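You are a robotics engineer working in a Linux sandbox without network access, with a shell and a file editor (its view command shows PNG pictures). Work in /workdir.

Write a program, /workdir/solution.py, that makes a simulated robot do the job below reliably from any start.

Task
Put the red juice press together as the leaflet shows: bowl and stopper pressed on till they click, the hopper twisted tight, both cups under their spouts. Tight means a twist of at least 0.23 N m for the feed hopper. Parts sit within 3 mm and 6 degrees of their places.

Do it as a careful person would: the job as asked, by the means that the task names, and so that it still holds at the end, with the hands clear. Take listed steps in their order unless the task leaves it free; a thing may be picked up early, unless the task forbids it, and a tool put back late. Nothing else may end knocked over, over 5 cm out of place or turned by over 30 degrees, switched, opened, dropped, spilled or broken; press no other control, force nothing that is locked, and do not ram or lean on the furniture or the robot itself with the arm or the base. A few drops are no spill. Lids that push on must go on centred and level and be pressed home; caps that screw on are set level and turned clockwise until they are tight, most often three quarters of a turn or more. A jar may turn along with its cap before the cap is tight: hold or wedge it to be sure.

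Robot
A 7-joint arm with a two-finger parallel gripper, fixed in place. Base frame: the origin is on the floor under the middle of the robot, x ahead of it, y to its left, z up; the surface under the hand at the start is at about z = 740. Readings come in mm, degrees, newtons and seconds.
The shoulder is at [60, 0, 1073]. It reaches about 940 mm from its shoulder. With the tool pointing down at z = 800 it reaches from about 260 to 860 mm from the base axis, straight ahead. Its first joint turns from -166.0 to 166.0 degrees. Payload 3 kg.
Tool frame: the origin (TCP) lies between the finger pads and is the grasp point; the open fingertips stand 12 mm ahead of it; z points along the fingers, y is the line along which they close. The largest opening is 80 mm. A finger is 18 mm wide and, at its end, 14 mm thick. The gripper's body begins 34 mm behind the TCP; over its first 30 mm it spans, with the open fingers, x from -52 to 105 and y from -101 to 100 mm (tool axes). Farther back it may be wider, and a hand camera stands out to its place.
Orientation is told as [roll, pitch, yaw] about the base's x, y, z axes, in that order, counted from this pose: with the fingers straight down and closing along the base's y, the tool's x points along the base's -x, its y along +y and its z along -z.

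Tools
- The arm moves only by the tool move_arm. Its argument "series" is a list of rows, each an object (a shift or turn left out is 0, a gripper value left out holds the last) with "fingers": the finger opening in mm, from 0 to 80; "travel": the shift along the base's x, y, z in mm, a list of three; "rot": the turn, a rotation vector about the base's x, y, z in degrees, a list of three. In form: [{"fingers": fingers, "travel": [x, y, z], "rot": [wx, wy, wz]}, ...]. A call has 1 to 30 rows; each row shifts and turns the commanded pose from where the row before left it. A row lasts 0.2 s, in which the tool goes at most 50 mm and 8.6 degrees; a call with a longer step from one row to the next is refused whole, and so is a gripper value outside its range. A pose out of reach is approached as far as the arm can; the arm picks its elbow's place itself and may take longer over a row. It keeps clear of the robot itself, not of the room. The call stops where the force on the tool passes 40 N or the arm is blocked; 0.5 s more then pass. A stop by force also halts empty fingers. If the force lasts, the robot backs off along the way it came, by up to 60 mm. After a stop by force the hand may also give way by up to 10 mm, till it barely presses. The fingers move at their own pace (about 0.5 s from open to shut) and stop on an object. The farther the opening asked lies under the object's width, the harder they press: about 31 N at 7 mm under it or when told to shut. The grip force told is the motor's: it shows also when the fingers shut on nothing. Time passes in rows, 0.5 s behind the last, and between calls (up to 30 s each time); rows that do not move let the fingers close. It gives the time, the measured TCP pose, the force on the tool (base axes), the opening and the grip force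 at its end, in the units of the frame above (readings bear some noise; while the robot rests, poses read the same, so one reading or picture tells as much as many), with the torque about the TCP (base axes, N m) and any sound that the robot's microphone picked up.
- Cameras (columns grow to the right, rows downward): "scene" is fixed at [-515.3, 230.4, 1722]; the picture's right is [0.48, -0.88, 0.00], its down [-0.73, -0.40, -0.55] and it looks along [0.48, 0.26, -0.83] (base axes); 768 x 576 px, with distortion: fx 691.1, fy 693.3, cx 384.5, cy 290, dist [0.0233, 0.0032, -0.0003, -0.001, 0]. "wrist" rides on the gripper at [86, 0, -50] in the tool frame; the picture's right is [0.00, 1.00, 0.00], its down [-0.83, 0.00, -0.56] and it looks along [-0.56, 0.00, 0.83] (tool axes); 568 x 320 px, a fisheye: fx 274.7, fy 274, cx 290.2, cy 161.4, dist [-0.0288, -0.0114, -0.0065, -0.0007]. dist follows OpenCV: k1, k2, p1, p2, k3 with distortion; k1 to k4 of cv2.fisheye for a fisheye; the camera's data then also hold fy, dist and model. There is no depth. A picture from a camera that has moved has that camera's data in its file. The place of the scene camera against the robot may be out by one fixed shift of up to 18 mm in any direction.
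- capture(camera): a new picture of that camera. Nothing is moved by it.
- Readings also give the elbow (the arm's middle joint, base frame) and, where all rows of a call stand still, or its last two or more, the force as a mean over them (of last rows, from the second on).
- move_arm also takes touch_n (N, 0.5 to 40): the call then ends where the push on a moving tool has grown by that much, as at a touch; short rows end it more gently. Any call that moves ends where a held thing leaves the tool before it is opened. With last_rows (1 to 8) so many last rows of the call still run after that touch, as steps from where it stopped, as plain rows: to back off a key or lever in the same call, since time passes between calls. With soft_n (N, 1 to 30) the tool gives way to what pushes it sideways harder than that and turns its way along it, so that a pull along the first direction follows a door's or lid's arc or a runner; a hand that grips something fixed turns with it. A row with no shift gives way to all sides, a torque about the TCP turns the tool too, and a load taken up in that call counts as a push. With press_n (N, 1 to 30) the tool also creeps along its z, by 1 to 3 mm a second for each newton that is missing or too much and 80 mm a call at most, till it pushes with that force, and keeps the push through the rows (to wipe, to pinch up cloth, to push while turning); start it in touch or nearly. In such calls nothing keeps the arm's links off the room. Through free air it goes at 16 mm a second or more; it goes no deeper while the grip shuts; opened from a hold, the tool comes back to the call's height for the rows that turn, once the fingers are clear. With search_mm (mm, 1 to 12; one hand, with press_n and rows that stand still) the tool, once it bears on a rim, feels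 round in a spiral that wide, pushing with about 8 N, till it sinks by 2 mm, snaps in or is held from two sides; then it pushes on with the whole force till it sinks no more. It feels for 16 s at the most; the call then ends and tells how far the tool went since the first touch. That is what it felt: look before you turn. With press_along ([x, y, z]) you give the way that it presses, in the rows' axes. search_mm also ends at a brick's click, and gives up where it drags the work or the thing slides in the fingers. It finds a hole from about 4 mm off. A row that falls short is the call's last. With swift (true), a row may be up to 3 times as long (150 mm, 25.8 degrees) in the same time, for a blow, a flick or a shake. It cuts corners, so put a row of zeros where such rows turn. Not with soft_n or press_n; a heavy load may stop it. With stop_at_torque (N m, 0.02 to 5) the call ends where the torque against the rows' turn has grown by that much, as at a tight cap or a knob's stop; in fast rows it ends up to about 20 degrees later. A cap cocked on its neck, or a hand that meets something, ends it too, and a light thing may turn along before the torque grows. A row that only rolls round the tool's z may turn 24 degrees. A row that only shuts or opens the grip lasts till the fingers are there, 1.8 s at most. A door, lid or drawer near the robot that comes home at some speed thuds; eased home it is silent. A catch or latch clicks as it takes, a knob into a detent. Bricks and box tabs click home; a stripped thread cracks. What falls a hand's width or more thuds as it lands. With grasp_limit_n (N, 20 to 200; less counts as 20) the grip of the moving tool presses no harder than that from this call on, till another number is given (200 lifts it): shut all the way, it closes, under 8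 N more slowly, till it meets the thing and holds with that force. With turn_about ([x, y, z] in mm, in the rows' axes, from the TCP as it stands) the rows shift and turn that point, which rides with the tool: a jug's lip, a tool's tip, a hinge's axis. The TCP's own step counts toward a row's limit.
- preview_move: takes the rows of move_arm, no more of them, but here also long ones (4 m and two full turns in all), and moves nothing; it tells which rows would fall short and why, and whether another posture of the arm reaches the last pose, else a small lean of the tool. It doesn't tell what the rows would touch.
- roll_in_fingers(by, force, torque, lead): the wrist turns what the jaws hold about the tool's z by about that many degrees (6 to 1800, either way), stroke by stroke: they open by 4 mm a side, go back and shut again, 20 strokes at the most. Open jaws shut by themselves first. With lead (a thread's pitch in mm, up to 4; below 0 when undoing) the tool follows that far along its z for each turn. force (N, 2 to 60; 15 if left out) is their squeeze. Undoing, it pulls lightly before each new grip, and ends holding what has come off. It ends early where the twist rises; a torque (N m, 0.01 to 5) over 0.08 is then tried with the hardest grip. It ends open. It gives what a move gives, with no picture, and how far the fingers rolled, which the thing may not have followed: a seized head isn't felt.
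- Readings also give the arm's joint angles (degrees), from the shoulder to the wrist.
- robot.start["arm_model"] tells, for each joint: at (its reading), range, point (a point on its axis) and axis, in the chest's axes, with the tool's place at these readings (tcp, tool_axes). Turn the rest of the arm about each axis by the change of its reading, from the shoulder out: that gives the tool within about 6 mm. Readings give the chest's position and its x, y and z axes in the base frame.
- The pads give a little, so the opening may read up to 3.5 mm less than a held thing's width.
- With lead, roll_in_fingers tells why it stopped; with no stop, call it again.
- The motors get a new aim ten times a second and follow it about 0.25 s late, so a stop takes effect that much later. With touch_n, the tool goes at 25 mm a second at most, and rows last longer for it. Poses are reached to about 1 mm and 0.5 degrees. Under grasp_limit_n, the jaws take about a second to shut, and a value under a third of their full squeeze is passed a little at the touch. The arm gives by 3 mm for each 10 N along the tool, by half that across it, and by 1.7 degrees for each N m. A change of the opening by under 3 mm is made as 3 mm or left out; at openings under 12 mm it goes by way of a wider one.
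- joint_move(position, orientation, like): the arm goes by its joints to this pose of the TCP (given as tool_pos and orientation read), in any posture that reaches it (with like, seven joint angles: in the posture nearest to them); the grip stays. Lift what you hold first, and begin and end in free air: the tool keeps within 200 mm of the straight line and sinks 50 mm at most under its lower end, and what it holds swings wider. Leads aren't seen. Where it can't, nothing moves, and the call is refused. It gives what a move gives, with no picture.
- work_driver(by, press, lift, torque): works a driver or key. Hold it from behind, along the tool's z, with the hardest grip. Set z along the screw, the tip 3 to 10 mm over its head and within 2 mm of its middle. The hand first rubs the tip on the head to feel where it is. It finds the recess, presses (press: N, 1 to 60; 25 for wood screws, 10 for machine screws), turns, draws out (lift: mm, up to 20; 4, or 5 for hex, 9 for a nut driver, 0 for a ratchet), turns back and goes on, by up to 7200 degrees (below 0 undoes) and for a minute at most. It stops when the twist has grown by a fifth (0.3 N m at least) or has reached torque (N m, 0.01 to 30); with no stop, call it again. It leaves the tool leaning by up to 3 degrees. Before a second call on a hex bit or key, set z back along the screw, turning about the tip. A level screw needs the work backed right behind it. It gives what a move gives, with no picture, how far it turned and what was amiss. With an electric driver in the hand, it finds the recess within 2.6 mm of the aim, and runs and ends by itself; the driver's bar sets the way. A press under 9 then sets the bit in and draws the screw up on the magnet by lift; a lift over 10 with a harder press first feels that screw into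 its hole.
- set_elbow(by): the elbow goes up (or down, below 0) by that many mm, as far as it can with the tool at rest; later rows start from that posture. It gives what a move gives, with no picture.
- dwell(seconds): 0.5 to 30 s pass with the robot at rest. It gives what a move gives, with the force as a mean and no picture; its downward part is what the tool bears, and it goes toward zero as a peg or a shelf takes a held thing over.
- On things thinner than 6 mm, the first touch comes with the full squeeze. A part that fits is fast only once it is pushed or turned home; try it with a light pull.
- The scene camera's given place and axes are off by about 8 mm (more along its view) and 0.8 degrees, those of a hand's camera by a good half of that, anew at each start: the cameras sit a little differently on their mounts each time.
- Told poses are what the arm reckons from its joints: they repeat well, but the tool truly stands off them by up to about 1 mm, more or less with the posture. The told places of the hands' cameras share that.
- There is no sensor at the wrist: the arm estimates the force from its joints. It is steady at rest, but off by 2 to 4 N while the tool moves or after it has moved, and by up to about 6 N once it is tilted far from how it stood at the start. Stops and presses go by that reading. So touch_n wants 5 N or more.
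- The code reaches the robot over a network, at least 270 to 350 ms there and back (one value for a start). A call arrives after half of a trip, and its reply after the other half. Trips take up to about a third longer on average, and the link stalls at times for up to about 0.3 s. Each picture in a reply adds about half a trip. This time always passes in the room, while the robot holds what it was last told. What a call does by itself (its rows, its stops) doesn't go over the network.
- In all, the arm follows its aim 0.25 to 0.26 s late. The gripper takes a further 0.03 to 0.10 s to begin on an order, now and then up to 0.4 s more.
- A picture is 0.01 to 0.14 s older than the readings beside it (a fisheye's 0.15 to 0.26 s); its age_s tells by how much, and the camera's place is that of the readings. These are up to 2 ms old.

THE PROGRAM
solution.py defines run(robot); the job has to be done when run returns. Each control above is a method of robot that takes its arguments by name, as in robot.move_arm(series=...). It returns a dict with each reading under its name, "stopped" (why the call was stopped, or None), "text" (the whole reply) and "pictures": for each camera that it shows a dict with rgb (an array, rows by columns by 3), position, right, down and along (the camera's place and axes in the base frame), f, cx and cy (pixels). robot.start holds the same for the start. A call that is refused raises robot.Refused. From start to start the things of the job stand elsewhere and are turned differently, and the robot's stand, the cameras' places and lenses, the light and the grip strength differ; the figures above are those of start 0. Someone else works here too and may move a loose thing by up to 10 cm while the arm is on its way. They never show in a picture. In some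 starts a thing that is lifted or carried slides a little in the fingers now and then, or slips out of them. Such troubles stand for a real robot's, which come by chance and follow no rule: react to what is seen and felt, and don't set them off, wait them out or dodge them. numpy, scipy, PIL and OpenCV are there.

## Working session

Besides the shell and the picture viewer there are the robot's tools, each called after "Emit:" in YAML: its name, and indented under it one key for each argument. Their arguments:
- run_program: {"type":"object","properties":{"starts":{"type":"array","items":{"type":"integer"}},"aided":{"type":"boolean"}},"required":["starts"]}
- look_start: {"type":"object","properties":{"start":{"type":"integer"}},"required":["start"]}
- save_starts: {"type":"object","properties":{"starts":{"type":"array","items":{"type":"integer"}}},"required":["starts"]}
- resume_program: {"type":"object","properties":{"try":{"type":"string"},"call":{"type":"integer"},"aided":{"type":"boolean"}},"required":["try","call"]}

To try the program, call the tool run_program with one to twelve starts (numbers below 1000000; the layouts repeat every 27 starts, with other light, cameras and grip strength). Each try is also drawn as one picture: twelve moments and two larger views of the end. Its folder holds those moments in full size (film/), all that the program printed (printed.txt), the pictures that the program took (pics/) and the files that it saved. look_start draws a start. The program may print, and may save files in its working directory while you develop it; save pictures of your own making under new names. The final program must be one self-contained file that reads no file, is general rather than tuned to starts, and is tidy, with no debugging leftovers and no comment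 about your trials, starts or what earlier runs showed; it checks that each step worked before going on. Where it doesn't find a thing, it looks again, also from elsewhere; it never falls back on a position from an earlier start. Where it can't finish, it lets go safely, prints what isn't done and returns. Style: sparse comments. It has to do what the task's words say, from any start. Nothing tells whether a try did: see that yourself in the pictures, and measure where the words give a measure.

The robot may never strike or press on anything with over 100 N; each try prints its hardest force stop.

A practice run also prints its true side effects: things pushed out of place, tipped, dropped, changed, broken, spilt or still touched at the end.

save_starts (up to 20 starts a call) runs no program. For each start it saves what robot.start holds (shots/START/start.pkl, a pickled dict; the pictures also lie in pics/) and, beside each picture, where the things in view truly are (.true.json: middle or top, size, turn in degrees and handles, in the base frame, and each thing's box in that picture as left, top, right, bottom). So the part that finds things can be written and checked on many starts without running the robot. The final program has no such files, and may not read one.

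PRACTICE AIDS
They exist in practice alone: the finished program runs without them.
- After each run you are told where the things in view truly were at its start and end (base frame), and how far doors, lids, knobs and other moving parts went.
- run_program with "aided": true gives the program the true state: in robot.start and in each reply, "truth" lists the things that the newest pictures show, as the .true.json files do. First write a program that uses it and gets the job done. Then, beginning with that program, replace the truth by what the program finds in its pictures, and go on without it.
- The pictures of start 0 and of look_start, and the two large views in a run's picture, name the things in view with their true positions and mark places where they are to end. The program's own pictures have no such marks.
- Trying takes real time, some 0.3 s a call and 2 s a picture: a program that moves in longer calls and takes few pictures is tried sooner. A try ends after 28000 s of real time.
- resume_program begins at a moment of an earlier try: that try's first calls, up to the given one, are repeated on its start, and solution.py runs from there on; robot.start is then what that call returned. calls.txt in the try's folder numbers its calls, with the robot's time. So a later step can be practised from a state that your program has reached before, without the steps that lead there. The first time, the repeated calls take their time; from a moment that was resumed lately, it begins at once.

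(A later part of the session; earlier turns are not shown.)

```bash
cd /workdir; cat src/1_geometry.py src/2_shapes.py src/3_models.py src/5_arm.py src/6_parts.py
```

```text
"""Assembles the slow juice press in the leaflet's order. Units: mm, degrees, newtons."""
from collections import Counter
from contextlib import contextmanager
from copy import copy
from functools import cached_property, lru_cache
from itertools import islice, product

import cv2
import numpy as np
from scipy.spatial import ConvexHull
from scipy.spatial.transform import Rotation

TABLE, BOARD = 740.0, 748.0
UP = np.array([0.0, 0.0, 1.0])
FINGERS_DOWN = np.diag([-1.0, 1.0, -1.0])

# The hand in tool axes, as boxes from corner to corner; a finger is measured from its pad.
CAMERA = np.array([[0, -0.8268, -0.5625, 86.2], [1, 0, 0, 0], [0, -0.5625, 0.8268, -49.3], [0, 0, 0, 1]])
FINGER = np.array([((-9, 0, -8), (9, 14, 12)), ((-10, 9, -20), (10, 20, -7)), ((-10.5, 10, -34), (10.5, 25, -20))], float)
PALM = np.array([((-21, -102, -45), (21, 102, -34)), ((-30, -104, -105), (30, 104, -45)), ((-52, -17, -105), (-30, 17, -45)),
                 ((72, -15, -105), (108, 15, -48)), ((30, -8, -110), (72, 8, -72)), ((-55, -88, -180), (55, 55, -105))], float)
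# The forearm as balls, so far back from the wrist and so far out along its hinge.
FOREARM, FOREARM_RADIUS = np.array([(0, 0), (0, 45), (0, 85), (70, 80), (140, 55), (210, 15), (290, 0)], float), 55


class Trouble(Exception):
    """A step did not work and has to be begun anew."""


# ---------------------------------------------------------------- geometry

def unit(v):
    return v / (np.linalg.norm(v, axis=-1, keepdims=True) + 1e-12)


def wrap(angle, middle=0.0):
    return (angle - middle + 180) % 360 - 180 + middle


def turn(vector):
    return Rotation.from_rotvec(np.array(vector, float), degrees=True).as_matrix()


def turn_of(matrix):
    return Rotation.from_matrix(matrix).as_rotvec(degrees=True)


def rz(angle):
    cosine, sine = np.cos(np.radians(angle)), np.sin(np.radians(angle))
    return np.array([[cosine, -sine, 0], [sine, cosine, 0], [0, 0, 1]])


def polar(radius, angle, z=0.0):
    return np.array([radius * np.cos(np.radians(angle)), radius * np.sin(np.radians(angle)), z])


def heading(v):
    return np.degrees(np.arctan2(v[..., 1], v[..., 0]))


def between(a, b):
    return np.degrees(np.arccos(np.clip((unit(a) * unit(b)).sum(-1), -1, 1)))


def swing(a, b):
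    """The shortest turn that takes direction a to direction b."""
    return unit(np.cross(a, b)) * np.asarray(between(a, b))[..., None]


def pose(place=(0, 0, 0), axes=np.eye(3)):
    T = np.eye(4)
    T[:3, :3], T[:3, 3] = axes, place
    return T


def shifted(T, by):
    return pose(T[:3, 3] + by, T[:3, :3])


def carry(T, points):
    return points @ T[..., :3, :3].swapaxes(-1, -2) + (T[:3, 3] if T.ndim == 2 else T[:, None, :3, 3])


def backed(T, by):
    """The tool pose drawn back along its fingers."""
    return T @ pose((0, 0, -by))


def turned(T, angle, about):
    """The pose turned round the upright through a point."""
    return pose(about, rz(angle)) @ pose(-about) @ T


def apart(a, b):
    return np.linalg.norm(a - b, axis=-1)


def tool_axes(yaw, lean=0.0):
    """Fingers down, tipped by lean towards the heading yaw; the camera trails behind."""
    return rz(yaw) @ turn([0, -lean, 0]) @ FINGERS_DOWN


def yaw_and_swing(axes):
    tip = swing(-UP, axes[..., 2])
    return heading(-np.einsum('...ji,...j->...i', turn(tip), axes[..., 0])), tip


inverse = np.linalg.inv


# ---------------------------------------------------------------- shapes

class Shape:
    """A body of lathes (outline in r and z, axis place) and boxes (middle, half size, turn), with a rib's crest."""

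    def __init__(self, lathes=(), boxes=(), paint=(), rib=None, clear=False, step=2.5):
        self.lathes = [(np.array(outline, float), np.array([*at, 0.0])) for outline, at in lathes]
        self.boxes = [(np.array(middle, float), np.array(half, float), turn(by)) for middle, half, by in boxes]
        self.clear, self.step, self.fields, self.cones, self.known = clear, step, [], [], {}
        edges, skin = [], []
        for outline, at in self.lathes:
            inside = np.zeros((760, 400), np.uint8)
            cv2.fillPoly(inside, [np.int32((np.where(outline[:, :1] > 0, outline, outline - [5, 0]) + [0, 30]) * 32)], 1, shift=3)
            self.fields.append((cv2.distanceTransform(1 - inside, cv2.DIST_L2, 5) - cv2.distanceTransform(inside, cv2.DIST_L2, 5)) / 4)
            for before, here, after in zip(np.roll(outline, 1, 0), outline, np.roll(outline, -1, 0)):
                if here[0] > 0 and between(here - before, after - here) > 28:
                    points = circle(*here, step)
                    edges.append(np.c_[at + points, unit(np.cross(UP, points))])
                if after[1] > here[1] + 1 and min(here[0], after[0]) > 0:
                    self.cones.append((*here, *after, at))
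                skin += [at + circle(r, z, 7) for r, z in np.linspace(here, after, 2 + int(np.hypot(*(after - here)) / 9))[1:]]
        for middle, half, R in self.boxes:
            for axis in range(3):
                for signs in ((1, 1), (1, -1), (-1, 1), (-1, -1)):
                    along = np.arange(1.5 - half[axis], half[axis] - 1, step)
                    points = np.roll(np.c_[along, np.tile(signs * np.roll(half, -axis)[1:], (len(along), 1))], axis, 1)
                    edges.append(np.c_[middle + points @ R.T, np.tile(R[:, axis], (len(along), 1))])
            skin.append(middle + box_skin(-half, half, max(8, step)) @ R.T)
        if rib is not None:
            edges.append(np.c_[rib, unit(np.gradient(rib, axis=0))])
            skin.append(rib[::3])
        self.is_round = not self.boxes and rib is None
        self.edges, self.skin = np.vstack(edges), np.vstack(skin)
        self.spots = np.vstack([np.c_[points, np.tile(colour, (len(points), 1))] for colour, points in paint])
        self.middle = np.array([0, 0, (self.skin[:, 2].min() + self.skin[:, 2].max()) / 2])
        self.size = np.linalg.norm(self.skin - self.middle, axis=1).max()
        foot = np.hypot(*self.skin[self.skin[:, 2] < self.skin[:, 2].min() + 0.1, :2].T).max()
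        self.least_tilt = 0.65 * np.degrees(np.arcsin((BOARD - TABLE) / (2 * foot)))
        self.safe_tilt = 0.48 * np.degrees(np.arctan2(foot, self.middle[2]))

    def distance(self, points, opaque=False):
        """Signed distance to the surface."""
        nearest = np.full(points.shape[:-1], 1e3)
        for (_, at), field in list(zip(self.lathes, self.fields))[int(opaque and self.clear):]:
            r, z = np.hypot(points[..., 0] - at[0], points[..., 1] - at[1]) * 4, (points[..., 2] + 30) * 4
            column, row = np.minimum(r, 399), np.clip(z, 0, 759)
            value = field[(row + 0.5).astype(int), (column + 0.5).astype(int)] + np.hypot(r - column, z - row) / 5
            nearest = np.minimum(nearest, value)
        for middle, half, R in self.boxes:
            out = np.abs((points - middle) @ R) - half
            nearest = np.minimum(nearest, np.linalg.norm(np.maximum(out, 0), axis=-1) + np.minimum(out.max(-1), 0))
        return nearest

    def hides(self, points, eye):
        steps = np.r_[0.8:12:1.2, 12:min(2 * self.size, 140):2.5]
        return (self.distance(points[:, None] + unit(eye - points)[:, None] * steps[:, None], True) < -0.45).any(1)

    def outline(self, eye, every=1):
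        """Points and tangents of the edges and silhouettes that are seen from eye."""
        edges = [self.edges]
        for r0, z0, r1, z1, at in self.cones:
            e = eye - at
            cosine = (r0 + (r1 - r0) * (e[2] - z0) / (z1 - z0)) / (np.hypot(e[0], e[1]) + 1e-9)
            if abs(cosine) < 1:
                count = int(np.hypot(r1 - r0, z1 - z0) / self.step) + 1
                for angle in heading(e) + np.degrees(np.arccos(cosine)) * np.array([-1, 1]):
                    low, high = polar(r0, angle, z0), polar(r1, angle, z1)
                    points = at + low + (np.arange(count)[:, None] + 0.5) / count * (high - low)
                    edges.append(np.c_[points, np.tile(unit(high - low), (count, 1))])
        edges = np.vstack(edges)[::every]
        edges = edges[~self.hides(edges[:, :3], eye)]
        return edges[:, :3], edges[:, 3:]

    def template(self, eye, thinning):
        """A thinned outline and the coloured spots in sight, kept for like viewpoints."""
        side = heading(eye) if self.is_round else 0.0
        key = (round(between(eye - self.middle, UP) / 6), round(np.log(np.linalg.norm(eye - self.middle)) * 4),
               0 if self.is_round else round(heading(eye) / 10))
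            seen_from = eye @ rz(side)
            spots = self.spots[~self.hides(self.spots[:, :3], seen_from)]
            self.known[key] = *self.outline(seen_from, max(2, len(self.edges) // 200)), spots[:, :3], spots[:, 3:]
        points, tangents, spots, colours = (a[::thinning] for a in self.known[key])
        R = rz(side).T
        return points @ R, tangents @ R, spots @ R, colours

    def resting(self, tilt, towards, yaw=0.0):
        """The pose with its middle over the origin and its lowest point at zero height."""
        R = turn(polar(tilt, towards + 90)) @ rz(yaw)
        return pose(-(R @ self.middle) * [1, 1, 0] - UP * (self.skin @ R[2]).min(), R)


def circle(radius, z, step):
    angles = np.linspace(0, 2 * np.pi, int(max(12, 2 * np.pi * radius / step)), endpoint=False)
    return np.c_[radius * np.cos(angles), radius * np.sin(angles), z + 0 * angles]


def box_skin(low, high, step):
    ticks = [np.linspace(a, b, 2 + int((b - a) / step)) for a, b in zip(low, high)]
    points = np.stack(np.meshgrid(*ticks), -1).reshape(-1, 3)
    return points[((points == low) | (points == high)).any(1)]


def lathe(*outline, at=(0, 0)):
    return outline, at


def ring(inner, outer, low, high, at=(0, 0)):
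    return lathe((outer, low), (outer, high), (inner, high), (inner, low), at=at)


def bands(*rings, at=(0, 0)):
    return np.vstack([circle(r, z, max(r / 2, 1)) for r, z in rings]) + [*at, 0]


def helix(radii, low, high, turns):
    share = np.linspace(0, 1, 170)
    return polar(np.interp(share, np.linspace(0, 1, len(radii)), radii), 360 * turns * share, low + (high - low) * share).T


def spoke(radius, angle, z, half):
    return polar(radius, angle, z), half, (0, 0, angle)


def finger_skin(box, opening, side, step):
    return (box_skin(*box, step) + [0, opening / 2, 0]) * [1, side, 1]


@lru_cache
def hand_skin(opening, step=5):
    fingers = [finger_skin(box, opening, side, step) for box in FINGER for side in (-1, 1)]
    return np.float32(np.vstack(fingers + [box_skin(*box, 3 * step) for box in PALM]))

# Colours are log red/green, log blue/green and log brightness.
RED, GREEN, LIME = (0.9, -0.1, -0.82), (-0.42, -0.62, -0.65), (-0.36, -0.3, -0.33)
BROWN, DARK_BROWN, SMOKE = (0.24, -0.16, -1.0), (0.18, -0.12, -1.25), (-0.08, 0.01, -0.4)
WHITE, PALE, SHADED, GREY, BLACK = (-0.01, 0, -0.05), (0, -0.02, -0.3), (0.01, -0.04, -0.62), (-0.01, 0.01, -0.92), (-0.02, 0.03, -1.3)
GREEN_RING, GREY_RING, SOCKET = (-68, -82), (68, -82), polar(80, -130)[:2]
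CUP = lathe((0, 0), (25.7, 0), (28.9, 72), (25.5, 72), (22.7, 3.2), (0, 3.2))
BOWL_WALL = lathe((11.5, 0), (56, 0), (56, 81.7), (52.3, 81.7), (52.3, 4.2), (11.5, 4.2))

MOTOR = Shape([lathe((0, 8), (67, 8), (63, 70), (55.5, 98), (0, 98)),
               lathe((0, 98), (11, 98), (11, 100), (5.5, 100), (5.5, 128), (0, 128)),
               ring(27, 31.8, 14, 19, GREEN_RING), ring(27, 31.8, 14, 19, GREY_RING)],
              [((0, -27, 5), (111.6, 99.6, 3), (0, 0, 0))],
              [(RED, bands((65, 40), (59.5, 84))), (GREEN, bands((29.4, 19), at=GREEN_RING)),
               (GREY, bands((29.4, 19), at=GREY_RING))])
LEAFLET = Shape(boxes=[((0, -14, 133), (210, 1, 151), (-28, 0, 0))], step=8,
                paint=[(WHITE, np.array([(x, 0.53 * z - 87, z) for x in (-204, 204) for z in range(15, 260, 20)], float))])
JUICE_CUP = Shape([CUP], paint=[(LIME, bands((26.5, 18), (27.7, 52)))], clear=True)
PULP_CUP = Shape([CUP], paint=[(GREY, bands((26.5, 18), (27.7, 52), (24.7, 52), (12, 0)))])
PLAIN_BOWL = Shape([BOWL_WALL], paint=[(SMOKE, bands((55.5, 45), (55.5, 70)))], clear=True)
BOWL = Shape([BOWL_WALL, ring(6.5, 9.2, 16, 25, SOCKET)],
             [spoke(74.5, -130, 9.2, (19, 10.2, 6.5)), spoke(74.3, -50, 10, (18.5, 10.5, 6.2))],
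             [(SMOKE, bands((55.5, 45))),
              (GREEN, np.vstack([bands((7.5, 25), at=SOCKET), [polar(r, -130, z) for r in (62, 67, 89) for z in (3, 16)]]))],
             clear=True)
CAGE = Shape([ring(46.5, 51.1, 57.7, 68), ring(46.5, 51.1, 0, 6.4)], paint=[(WHITE, bands((48.6, 68), (48.6, 6), (48.6, 0), (51, 63)))])
STRAINER = Shape([lathe((13, 0), (32.5, 0), (43.5, 64.5), (45.2, 64.5), (45.2, 74), (38.5, 74), (38.5, 64), (30.5, 7.5), (13, 7.5))],
                 paint=[(BROWN, bands((42, 74), (45.2, 69), (22, 7), (22, 0))), (PALE, bands((35.8, 20), (39.9, 45)))])
AUGER_PAINT = [(DARK_BROWN, bands((27.5, 22), (23.5, 38), (16, 50.5), (14, 0))), (SHADED, bands((6.6, 64), (2, 71.5)))]
PLAIN_AUGER = Shape([lathe((0, 0), (23, 0), (28.5, 10), (29, 28), (21.5, 47), (12, 55), (6.6, 56), (6.6, 71), (0, 72))], paint=AUGER_PAINT)
AUGER = Shape([lathe((0, 0), (23.5, 0), (25, 8), (25, 28), (21.7, 38), (17, 48), (11.5, 54), (6.6, 56), (6.6, 70.5), (0, 72))],
              paint=AUGER_PAINT, rib=helix((28.6, 28.7, 30, 26.8, 23), 7.2, 48.2, 2.5))
HOPPER = Shape([lathe((60, 0), (60, 14), (24.5, 13.6), (25, 67.5), (28.5, 74), (24.5, 74), (20.5, 66), (20.5, 9), (56, 9), (56, 0))],
               paint=[(BLACK, bands((50, 14), (35, 14), (24.2, 40), (20, 50), (40, 9)))])
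PUSHER = Shape([lathe((0, 0), (18, 0), (19.5, 2.5), (19.5, 58.2), (29.5, 58.2), (29.5, 61), (13.6, 61), (14, 76.8), (11, 80), (0, 80))],
               paint=[(PALE, bands((22, 61), (7, 80))), (SHADED, bands((19.5, 15), (19.5, 40)))])
STOPPER = Shape([lathe((0, 0), (4.8, 0), (6.1, 7.6), (8.7, 7.6), (9.4, 19.8), (7.2, 22), (0, 22))],
                paint=[(RED, bands((3, 22), (9.1, 14), (5.4, 3.5), (2, 0)))], step=1.0)


# ---------------------------------------------------------------- the arm

class Kinematics:
    def __init__(self, start):
        model, chest = start['arm_model'], np.array(start['chest axes']).T
        self.zero, self.range = np.array(model['at']), np.array(model['range'])
        self.points = np.array(model['point']) @ chest.T + start['chest position']
        self.axes = unit(np.array(model['axis']) @ chest.T)
        self.tcp = chest @ model['tcp'] + start['chest position']
        self.tool = chest @ np.array(model['tool_axes']).T
        self.shoulder = self.points[0]

    def forward(self, joints):
        R, t, points, axes = np.tile(np.eye(3), (len(joints), 1, 1)), np.zeros((len(joints), 3)), [], []
        for point, axis, angle in zip(self.points, self.axes, (joints - self.zero).T):
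            points.append(R @ point + t)
            axes.append(R @ axis)
            R = R @ turn(angle[:, None] * axis)
            t = points[-1] - R @ point
        return R @ self.tcp + t, R @ self.tool, np.stack(points, 1), np.stack(axes, 1)

    def links(self, joints):
        tcp, tool, points, axes = self.forward(joints)
        forearm = points[:, 5, None] - FOREARM[:, :1] * axes[:, 4, None] + FOREARM[:, 1:] * axes[:, 5, None]
        return np.concatenate([forearm, tcp[:, None] - tool[:, None, :, 2] * [[200], [250]]], 1)

    def solve(self, poses):
        """Elbow-up postures for the poses, and how many degrees each has to spare (below 0: out of reach)."""
        place, axes = poses[:, :3, 3], poses[:, :3, :3]
        joints = np.tile([0.0, 25, 0, 105, 0, 50, 0], (len(poses), 1))
        joints[:, 0] = heading(place - self.shoulder)
        joints[:, 6] = wrap(joints[:, 0] - yaw_and_swing(axes)[0], -45)
        for step in range(24):
            tcp, tool, points, hinges = self.forward(joints)
            error = np.c_[(place - tcp) / 300, np.radians(turn_of(axes @ tool.transpose(0, 2, 1)))]
            J = np.concatenate([np.cross(hinges, tcp[:, None] - points) / 300, hinges], 2).transpose(0, 2, 1)
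            pull = -np.radians(joints) * [0, 0, 0.5, 0, 0.15, 0, 0] * (step < 18)
            wanted = error[..., None] - J @ pull[..., None]
            move = pull + (J.transpose(0, 2, 1) @ np.linalg.solve(J @ J.transpose(0, 2, 1) + 2e-4 * np.eye(6), wanted))[..., 0]
            joints = joints + np.degrees(move * np.minimum(1, 0.4 / (np.abs(move).max(1, keepdims=True) + 1e-9)))
            joints[:, 3] = np.maximum(joints[:, 3], 30)
        low, high = self.range.T.copy()
        low[3:6], high[4] = (38, -100, 6), 100
        spare = np.minimum(joints - low, high - joints).min(1) - 4
        return joints, np.where(np.linalg.norm(error, axis=1) < 0.005, spare, -90)


class Arm:
    def __init__(self, robot):
        self.robot, self.kinematics = robot, Kinematics(robot.start)
        self.reply, self.held_width, self.snaps, self.popped = robot.start, None, 0, False
        self.aim = self.tool

    @property
    def tool(self):
        axes = Rotation.from_euler('xyz', self.reply['orientation'], degrees=True).as_matrix()
        return pose(self.reply['tool_pos'], axes @ FINGERS_DOWN)

    @property
    def force(self):
        return np.array(self.reply['ft_force'])

    def bearing(self, place):
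        return heading(place - self.kinematics.shoulder)

    def distance(self, place):
        return np.linalg.norm((place - self.kinematics.shoulder)[..., :2], axis=-1)

    def listen(self, reply):
        """A catch snaps as it takes and pops as it opens."""
        heard = str(reply.get('heard'))
        self.snaps += 'snap' in heard
        self.popped |= 'pop' in heard
        return reply

    def capture(self, camera):
        return self.listen(self.robot.capture(camera=camera))['pictures'][camera]

    def note(self, reply):
        self.reply = self.listen(reply)
        if reply['stopped'] or any(key.startswith('out of reach') for key in reply):
            self.aim = self.tool
        if self.held_width is not None and ('left the tool' in str(reply['stopped']) or abs(reply['opening'] - self.held_width) > 2.8):
            self.held_width = None
            raise Trouble('it slipped out of the fingers')
        return reply['stopped']

    def rows_to(self, poses, speed):
        rows, last = [], self.aim
        for T in poses:
            shift, spin = T[:3, 3] - last[:3, 3], turn_of(T[:3, :3] @ last[:3, :3].T)
            count = int(max(np.linalg.norm(shift) / speed, np.linalg.norm(spin) / 8.5)) + 1
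            rows += [{'travel': (shift / count).tolist(), 'rot': (spin / count).tolist()}] * count
            last = T
        return rows

    def move(self, *poses, speed=40, **options):
        """Goes straight from pose to pose; tells why it stopped, if it did."""
        rows = self.rows_to(poses, speed)
        if 'fingers' in options:
            rows[0] = dict(rows[0], fingers=float(options.pop('fingers')))
        self.aim = poses[-1]
        for first in range(0, len(rows), 30):
            if self.note(self.robot.move_arm(series=rows[first:first + 30], **options)):
                break
        return self.reply['stopped']

    def touch(self, place, speed, force=6):
        """Goes straight for the place, without turning; tells whether something stopped it."""
        start, way = self.aim, unit(place - self.aim[:3, 3])
        stopped = self.move(pose(place, start[:3, :3]), speed=speed, touch_n=force)
        if "row's line" in str(stopped):
            self.aim = shifted(start, way * (way @ (self.tool - start)[:3, 3]))
        return bool(stopped)

    def sync(self, tool):
        """In free air the tool stands at its aim, so a reading corrects what is known of that."""
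        share = 0.5 if self.is_at(self.aim, 1.5) else 1.0
        spin = turn(share * turn_of(tool[:3, :3] @ self.aim[:3, :3].T))
        self.aim = pose((self.aim + share * (tool - self.aim))[:3, 3], spin @ self.aim[:3, :3])

    def raise_elbow(self):
        """The elbow drifts sideways over many moves, but the room for the forearm is judged with it up."""
        joints = np.array([self.reply['joint angles'], self.kinematics.solve(self.aim[None])[0][0]])
        elbows = self.kinematics.forward(joints)[2][:, 3]
        # With the upper arm near the vertical, this would turn the shoulder half round.
        if apart(*elbows) > 60 and joints[:, 1].min() > 15:
            self.note(self.robot.set_elbow(by=100))

    def fingers(self, opening):
        """Moves the fingers and waits till they rest."""
        for _ in range(4):
            before = self.reply['opening']
            self.note(self.robot.move_arm(series=[{'fingers': float(opening)}]))
            if min(abs(self.reply['opening'] - before), abs(self.reply['opening'] - opening)) < 0.6:
                break

    def pushing(self):
        """The way to press so that the yielding arm pushes straight down."""
        return unit(polar(-0.08, self.bearing(self.aim[:3, 3]), -1))

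    def press(self, force):
        """Pushes down from a touch, up to that force or till a catch takes, and lets off again."""
        snaps, start, idle = self.snaps, self.aim, self.force[2]
        for _ in range(10):
            missing = min(force + idle, 35) - self.force[2]
            if missing < 2 or self.snaps > snaps or self.move(shifted(self.aim, self.pushing() * min(missing / 2.6, 3)), speed=2):
                break
        debug('pressed', (self.tool - start)[2, 3], self.force, self.snaps > snaps)
        self.move(pose([*start[:2, 3], self.tool[2, 3] + 0.5], start[:3, :3]), speed=5)

    def twist(self, angle, axis, force, torque, pace=3.0):
        """Turns the tool round an upright axis while it presses down; tells whether the torque stopped it."""
        count = int(np.ceil(abs(angle) / pace))
        poses = [turned(self.aim, angle * (i + 1) / count, axis) for i in range(count)]
        stopped = self.move(*poses, press_n=force, press_along=self.pushing().tolist(), stop_at_torque=torque)
        debug('twisted', self.tool, self.force, self.reply['torque'], str(stopped)[:30])
        return 'torque' in str(stopped)

    def ease_off(self):
        """Takes the push off after a twist."""
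        self.move(shifted(self.aim, -self.pushing() * max(self.force[2] - 2, 0.5) / 2.4), speed=5)
        self.aim = self.tool

    def can_follow(self, poses):
        rows = self.rows_to(poses, 400)
        try:
            return 'would fall short' not in self.listen(self.robot.preview_move(series=self.merged(rows)))
        except self.robot.Refused:
            return False

    @staticmethod
    def merged(rows):
        """Joins equal rows into long ones."""
        groups = []
        for row in rows:
            if groups and groups[-1][0] is row:
                groups[-1][1] += 1
            else:
                groups.append([row, 1])
        return [{key: [v * count for v in row[key]] for key in row} for row, count in groups]

    def arc(self, start, goal, fineness=1):
        """Poses on a curve round the shoulder, turning the way that the last joint allows."""
        ends, shoulder = [], self.kinematics.shoulder
        joint7 = self.reply['joint angles'][6]
        for T, middle in ((start, -joint7), (goal, 45)):
            yaw, tip = yaw_and_swing(T[:3, :3])
            bearing = self.bearing(T[:3, 3])
            ends.append(np.r_[self.distance(T[:3, 3]), bearing, T[2, 3], wrap(yaw - bearing, middle), tip])
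        count = int(fineness * (np.abs(ends[1] - ends[0])[:4] / [120, 12, 120, 40]).max()) + 1
        return [pose(polar(*v[:3]) + shoulder * [1, 1, 0], turn(v[4:]) @ tool_axes(v[1] + v[3]))
                for v in np.linspace(*ends, count + 1)[1:]]

    def change_posture(self, T, like=None):
        angles = Rotation.from_matrix(T[:3, :3] @ FINGERS_DOWN).as_euler('xyz', degrees=True)
        options = {} if like is None else {'like': like.tolist()}
        try:
            reply = self.robot.joint_move(position=T[:3, 3].tolist(), orientation=angles.tolist(), **options)
        except self.robot.Refused:
            return False
        self.aim = T
        return not self.note(reply)

    def is_at(self, T, within=4.0):
        return (np.linalg.norm(self.tool[:3, 3] - T[:3, 3]) < within
                and np.linalg.norm(turn_of(self.tool[:3, :3] @ T[:3, :3].T)) < within)


# ---------------------------------------------------------------- the parts

class Grip:
    """A place on a part for the pads, which meet it so far ahead of the TCP. Inner grips spread the fingers."""

    def __init__(self, height, width, cost=0.0, radius=0.0, ahead=0.0, inner=False):
        self.height, self.width, self.cost, self.radius, self.ahead, self.inner = height, width, cost, radius, ahead, inner
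        self.loose = width - 22 if inner else min(80, width + 20)
        self.tight = min(80, width + 9) if inner else 0

    def grasp(self, lean):
        return backed(pose((0, self.radius, self.height), tool_axes(0, lean)), self.ahead)

    def suits(self, shape, lean):
        T = self.grasp(lean)
        coming = min(shape.distance(carry(backed(T, by), hand_skin(self.loose, 3))).min() for by in (0, 8, 16, 28))
        holding = shape.distance(carry(T, hand_skin(self.width + (-9 if self.inner else 7), 3))).min()
        return coming > 2 and holding > 0 and (abs(lean) <= 25 or not self.inner)


class Part:
    """The seat is its place on the motor; it comes into that from so far above. Rests are the tilts that it can lie at."""

    def __init__(self, name, shape, seat=(0, 0, 0), entry=0, grips=(), rests=(), plain=None):
        self.name, self.shape, self.seat, self.entry, self.grips, self.rests = name, shape, pose(seat), entry, grips, rests
        self.plain, self.is_keyed = plain or shape, shape is BOWL
        self.rim = {BOWL: 2, STRAINER: 4, AUGER: 17, STOPPER: 5}.get(shape, entry)
        self.pose, self.home, self.lost_at, self.seated, self.failed_grasps = None, None, None, False, []
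        self.clicks = shape in (BOWL, STOPPER)
        self.is_fast = not self.clicks and shape is not HOPPER

    @property
    def middle(self):
        return carry(self.pose, self.shape.middle)

    @property
    def top(self):
        return carry(self.pose, 2 * self.shape.middle)

    @cached_property
    def holds(self):
        leans = np.r_[-170:-50:10, -50:50:5, 50:181:10]
        return [(grip, lean) for grip in self.grips for lean in leans if grip.suits(self.plain, lean)]

    def spin_for(self, grasp):
        """The turn round its own axis, if that is free, which brings the pads onto the y axis of a goal."""
        return pose(axes=rz(0 if self.is_keyed else 90 - heading(grasp[:3, 1])))


def wall_grips(height, radius, thickness, cost, ahead=3):
    return [Grip(height, thickness, cost, side * radius, ahead) for side in (-1, 1)]


def leaflet_steps():
    cup = [Grip(49, 55.6), Grip(57, 56.2, 0.7), Grip(64, 56.4, 1.5), Grip(36, 54.6, 1), Grip(10, 52.6, 4)]
    bowl = [Grip(74, 75.8, ahead=6, inner=True), Grip(75, 75.8, 1, ahead=7, inner=True), *wall_grips(75, 53.9, 3.2, 8)]
    cage = [Grip(62, 65.9, ahead=5, inner=True), *wall_grips(63, 48.6, 4.7, 8), *wall_grips(3, 48.6, 4.7, 10)]
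    strainer = [Grip(69, 51, ahead=3.5, inner=True), *wall_grips(69, 42.1, 6.2, 8), Grip(12, 69, 10, ahead=4)]
    return [
        Part('juice cup', JUICE_CUP, (*GREEN_RING, 12), 7, cup, (88, 180)),
        Part('pulp cup', PULP_CUP, (*GREY_RING, 12), 7, cup, (88, 180)),
        Part('bowl', BOWL, (0, 0, 98), 30, bowl, (90, 180), PLAIN_BOWL),
        Part('wiper cage', CAGE, (0, 0, 103), 77, cage, (90, 180)),
        Part('strainer', STRAINER, (0, 0, 103), 77, strainer, (79, 180)),
        Part('auger', AUGER, (0, 0, 111), 69, [Grip(66, 13.5, ahead=4), Grip(67, 13.5, 1, ahead=6), Grip(22, 55, 6, ahead=4)], (70, 90, 116), PLAIN_AUGER),
        Part('hopper', HOPPER, (0, 0, 172), 10, [Grip(54, 48.3), Grip(70, 55, 6, ahead=3)], (118,)),
        Part('pusher', PUSHER, (0, 0, 188), 58, [Grip(73, 26.8, ahead=4), Grip(74, 26.8, 1, ahead=6), Grip(30, 38.6, 5), Grip(8, 38.6, 6)], (80, 130, 180)),
        Part('stopper', STOPPER, (*SOCKET, 117), 8, [Grip(19, 17.6, ahead=3.5), Grip(19, 17.6, 3, ahead=6), Grip(12.5, 17.6, 6, ahead=10.5)], (90, 180))]
```

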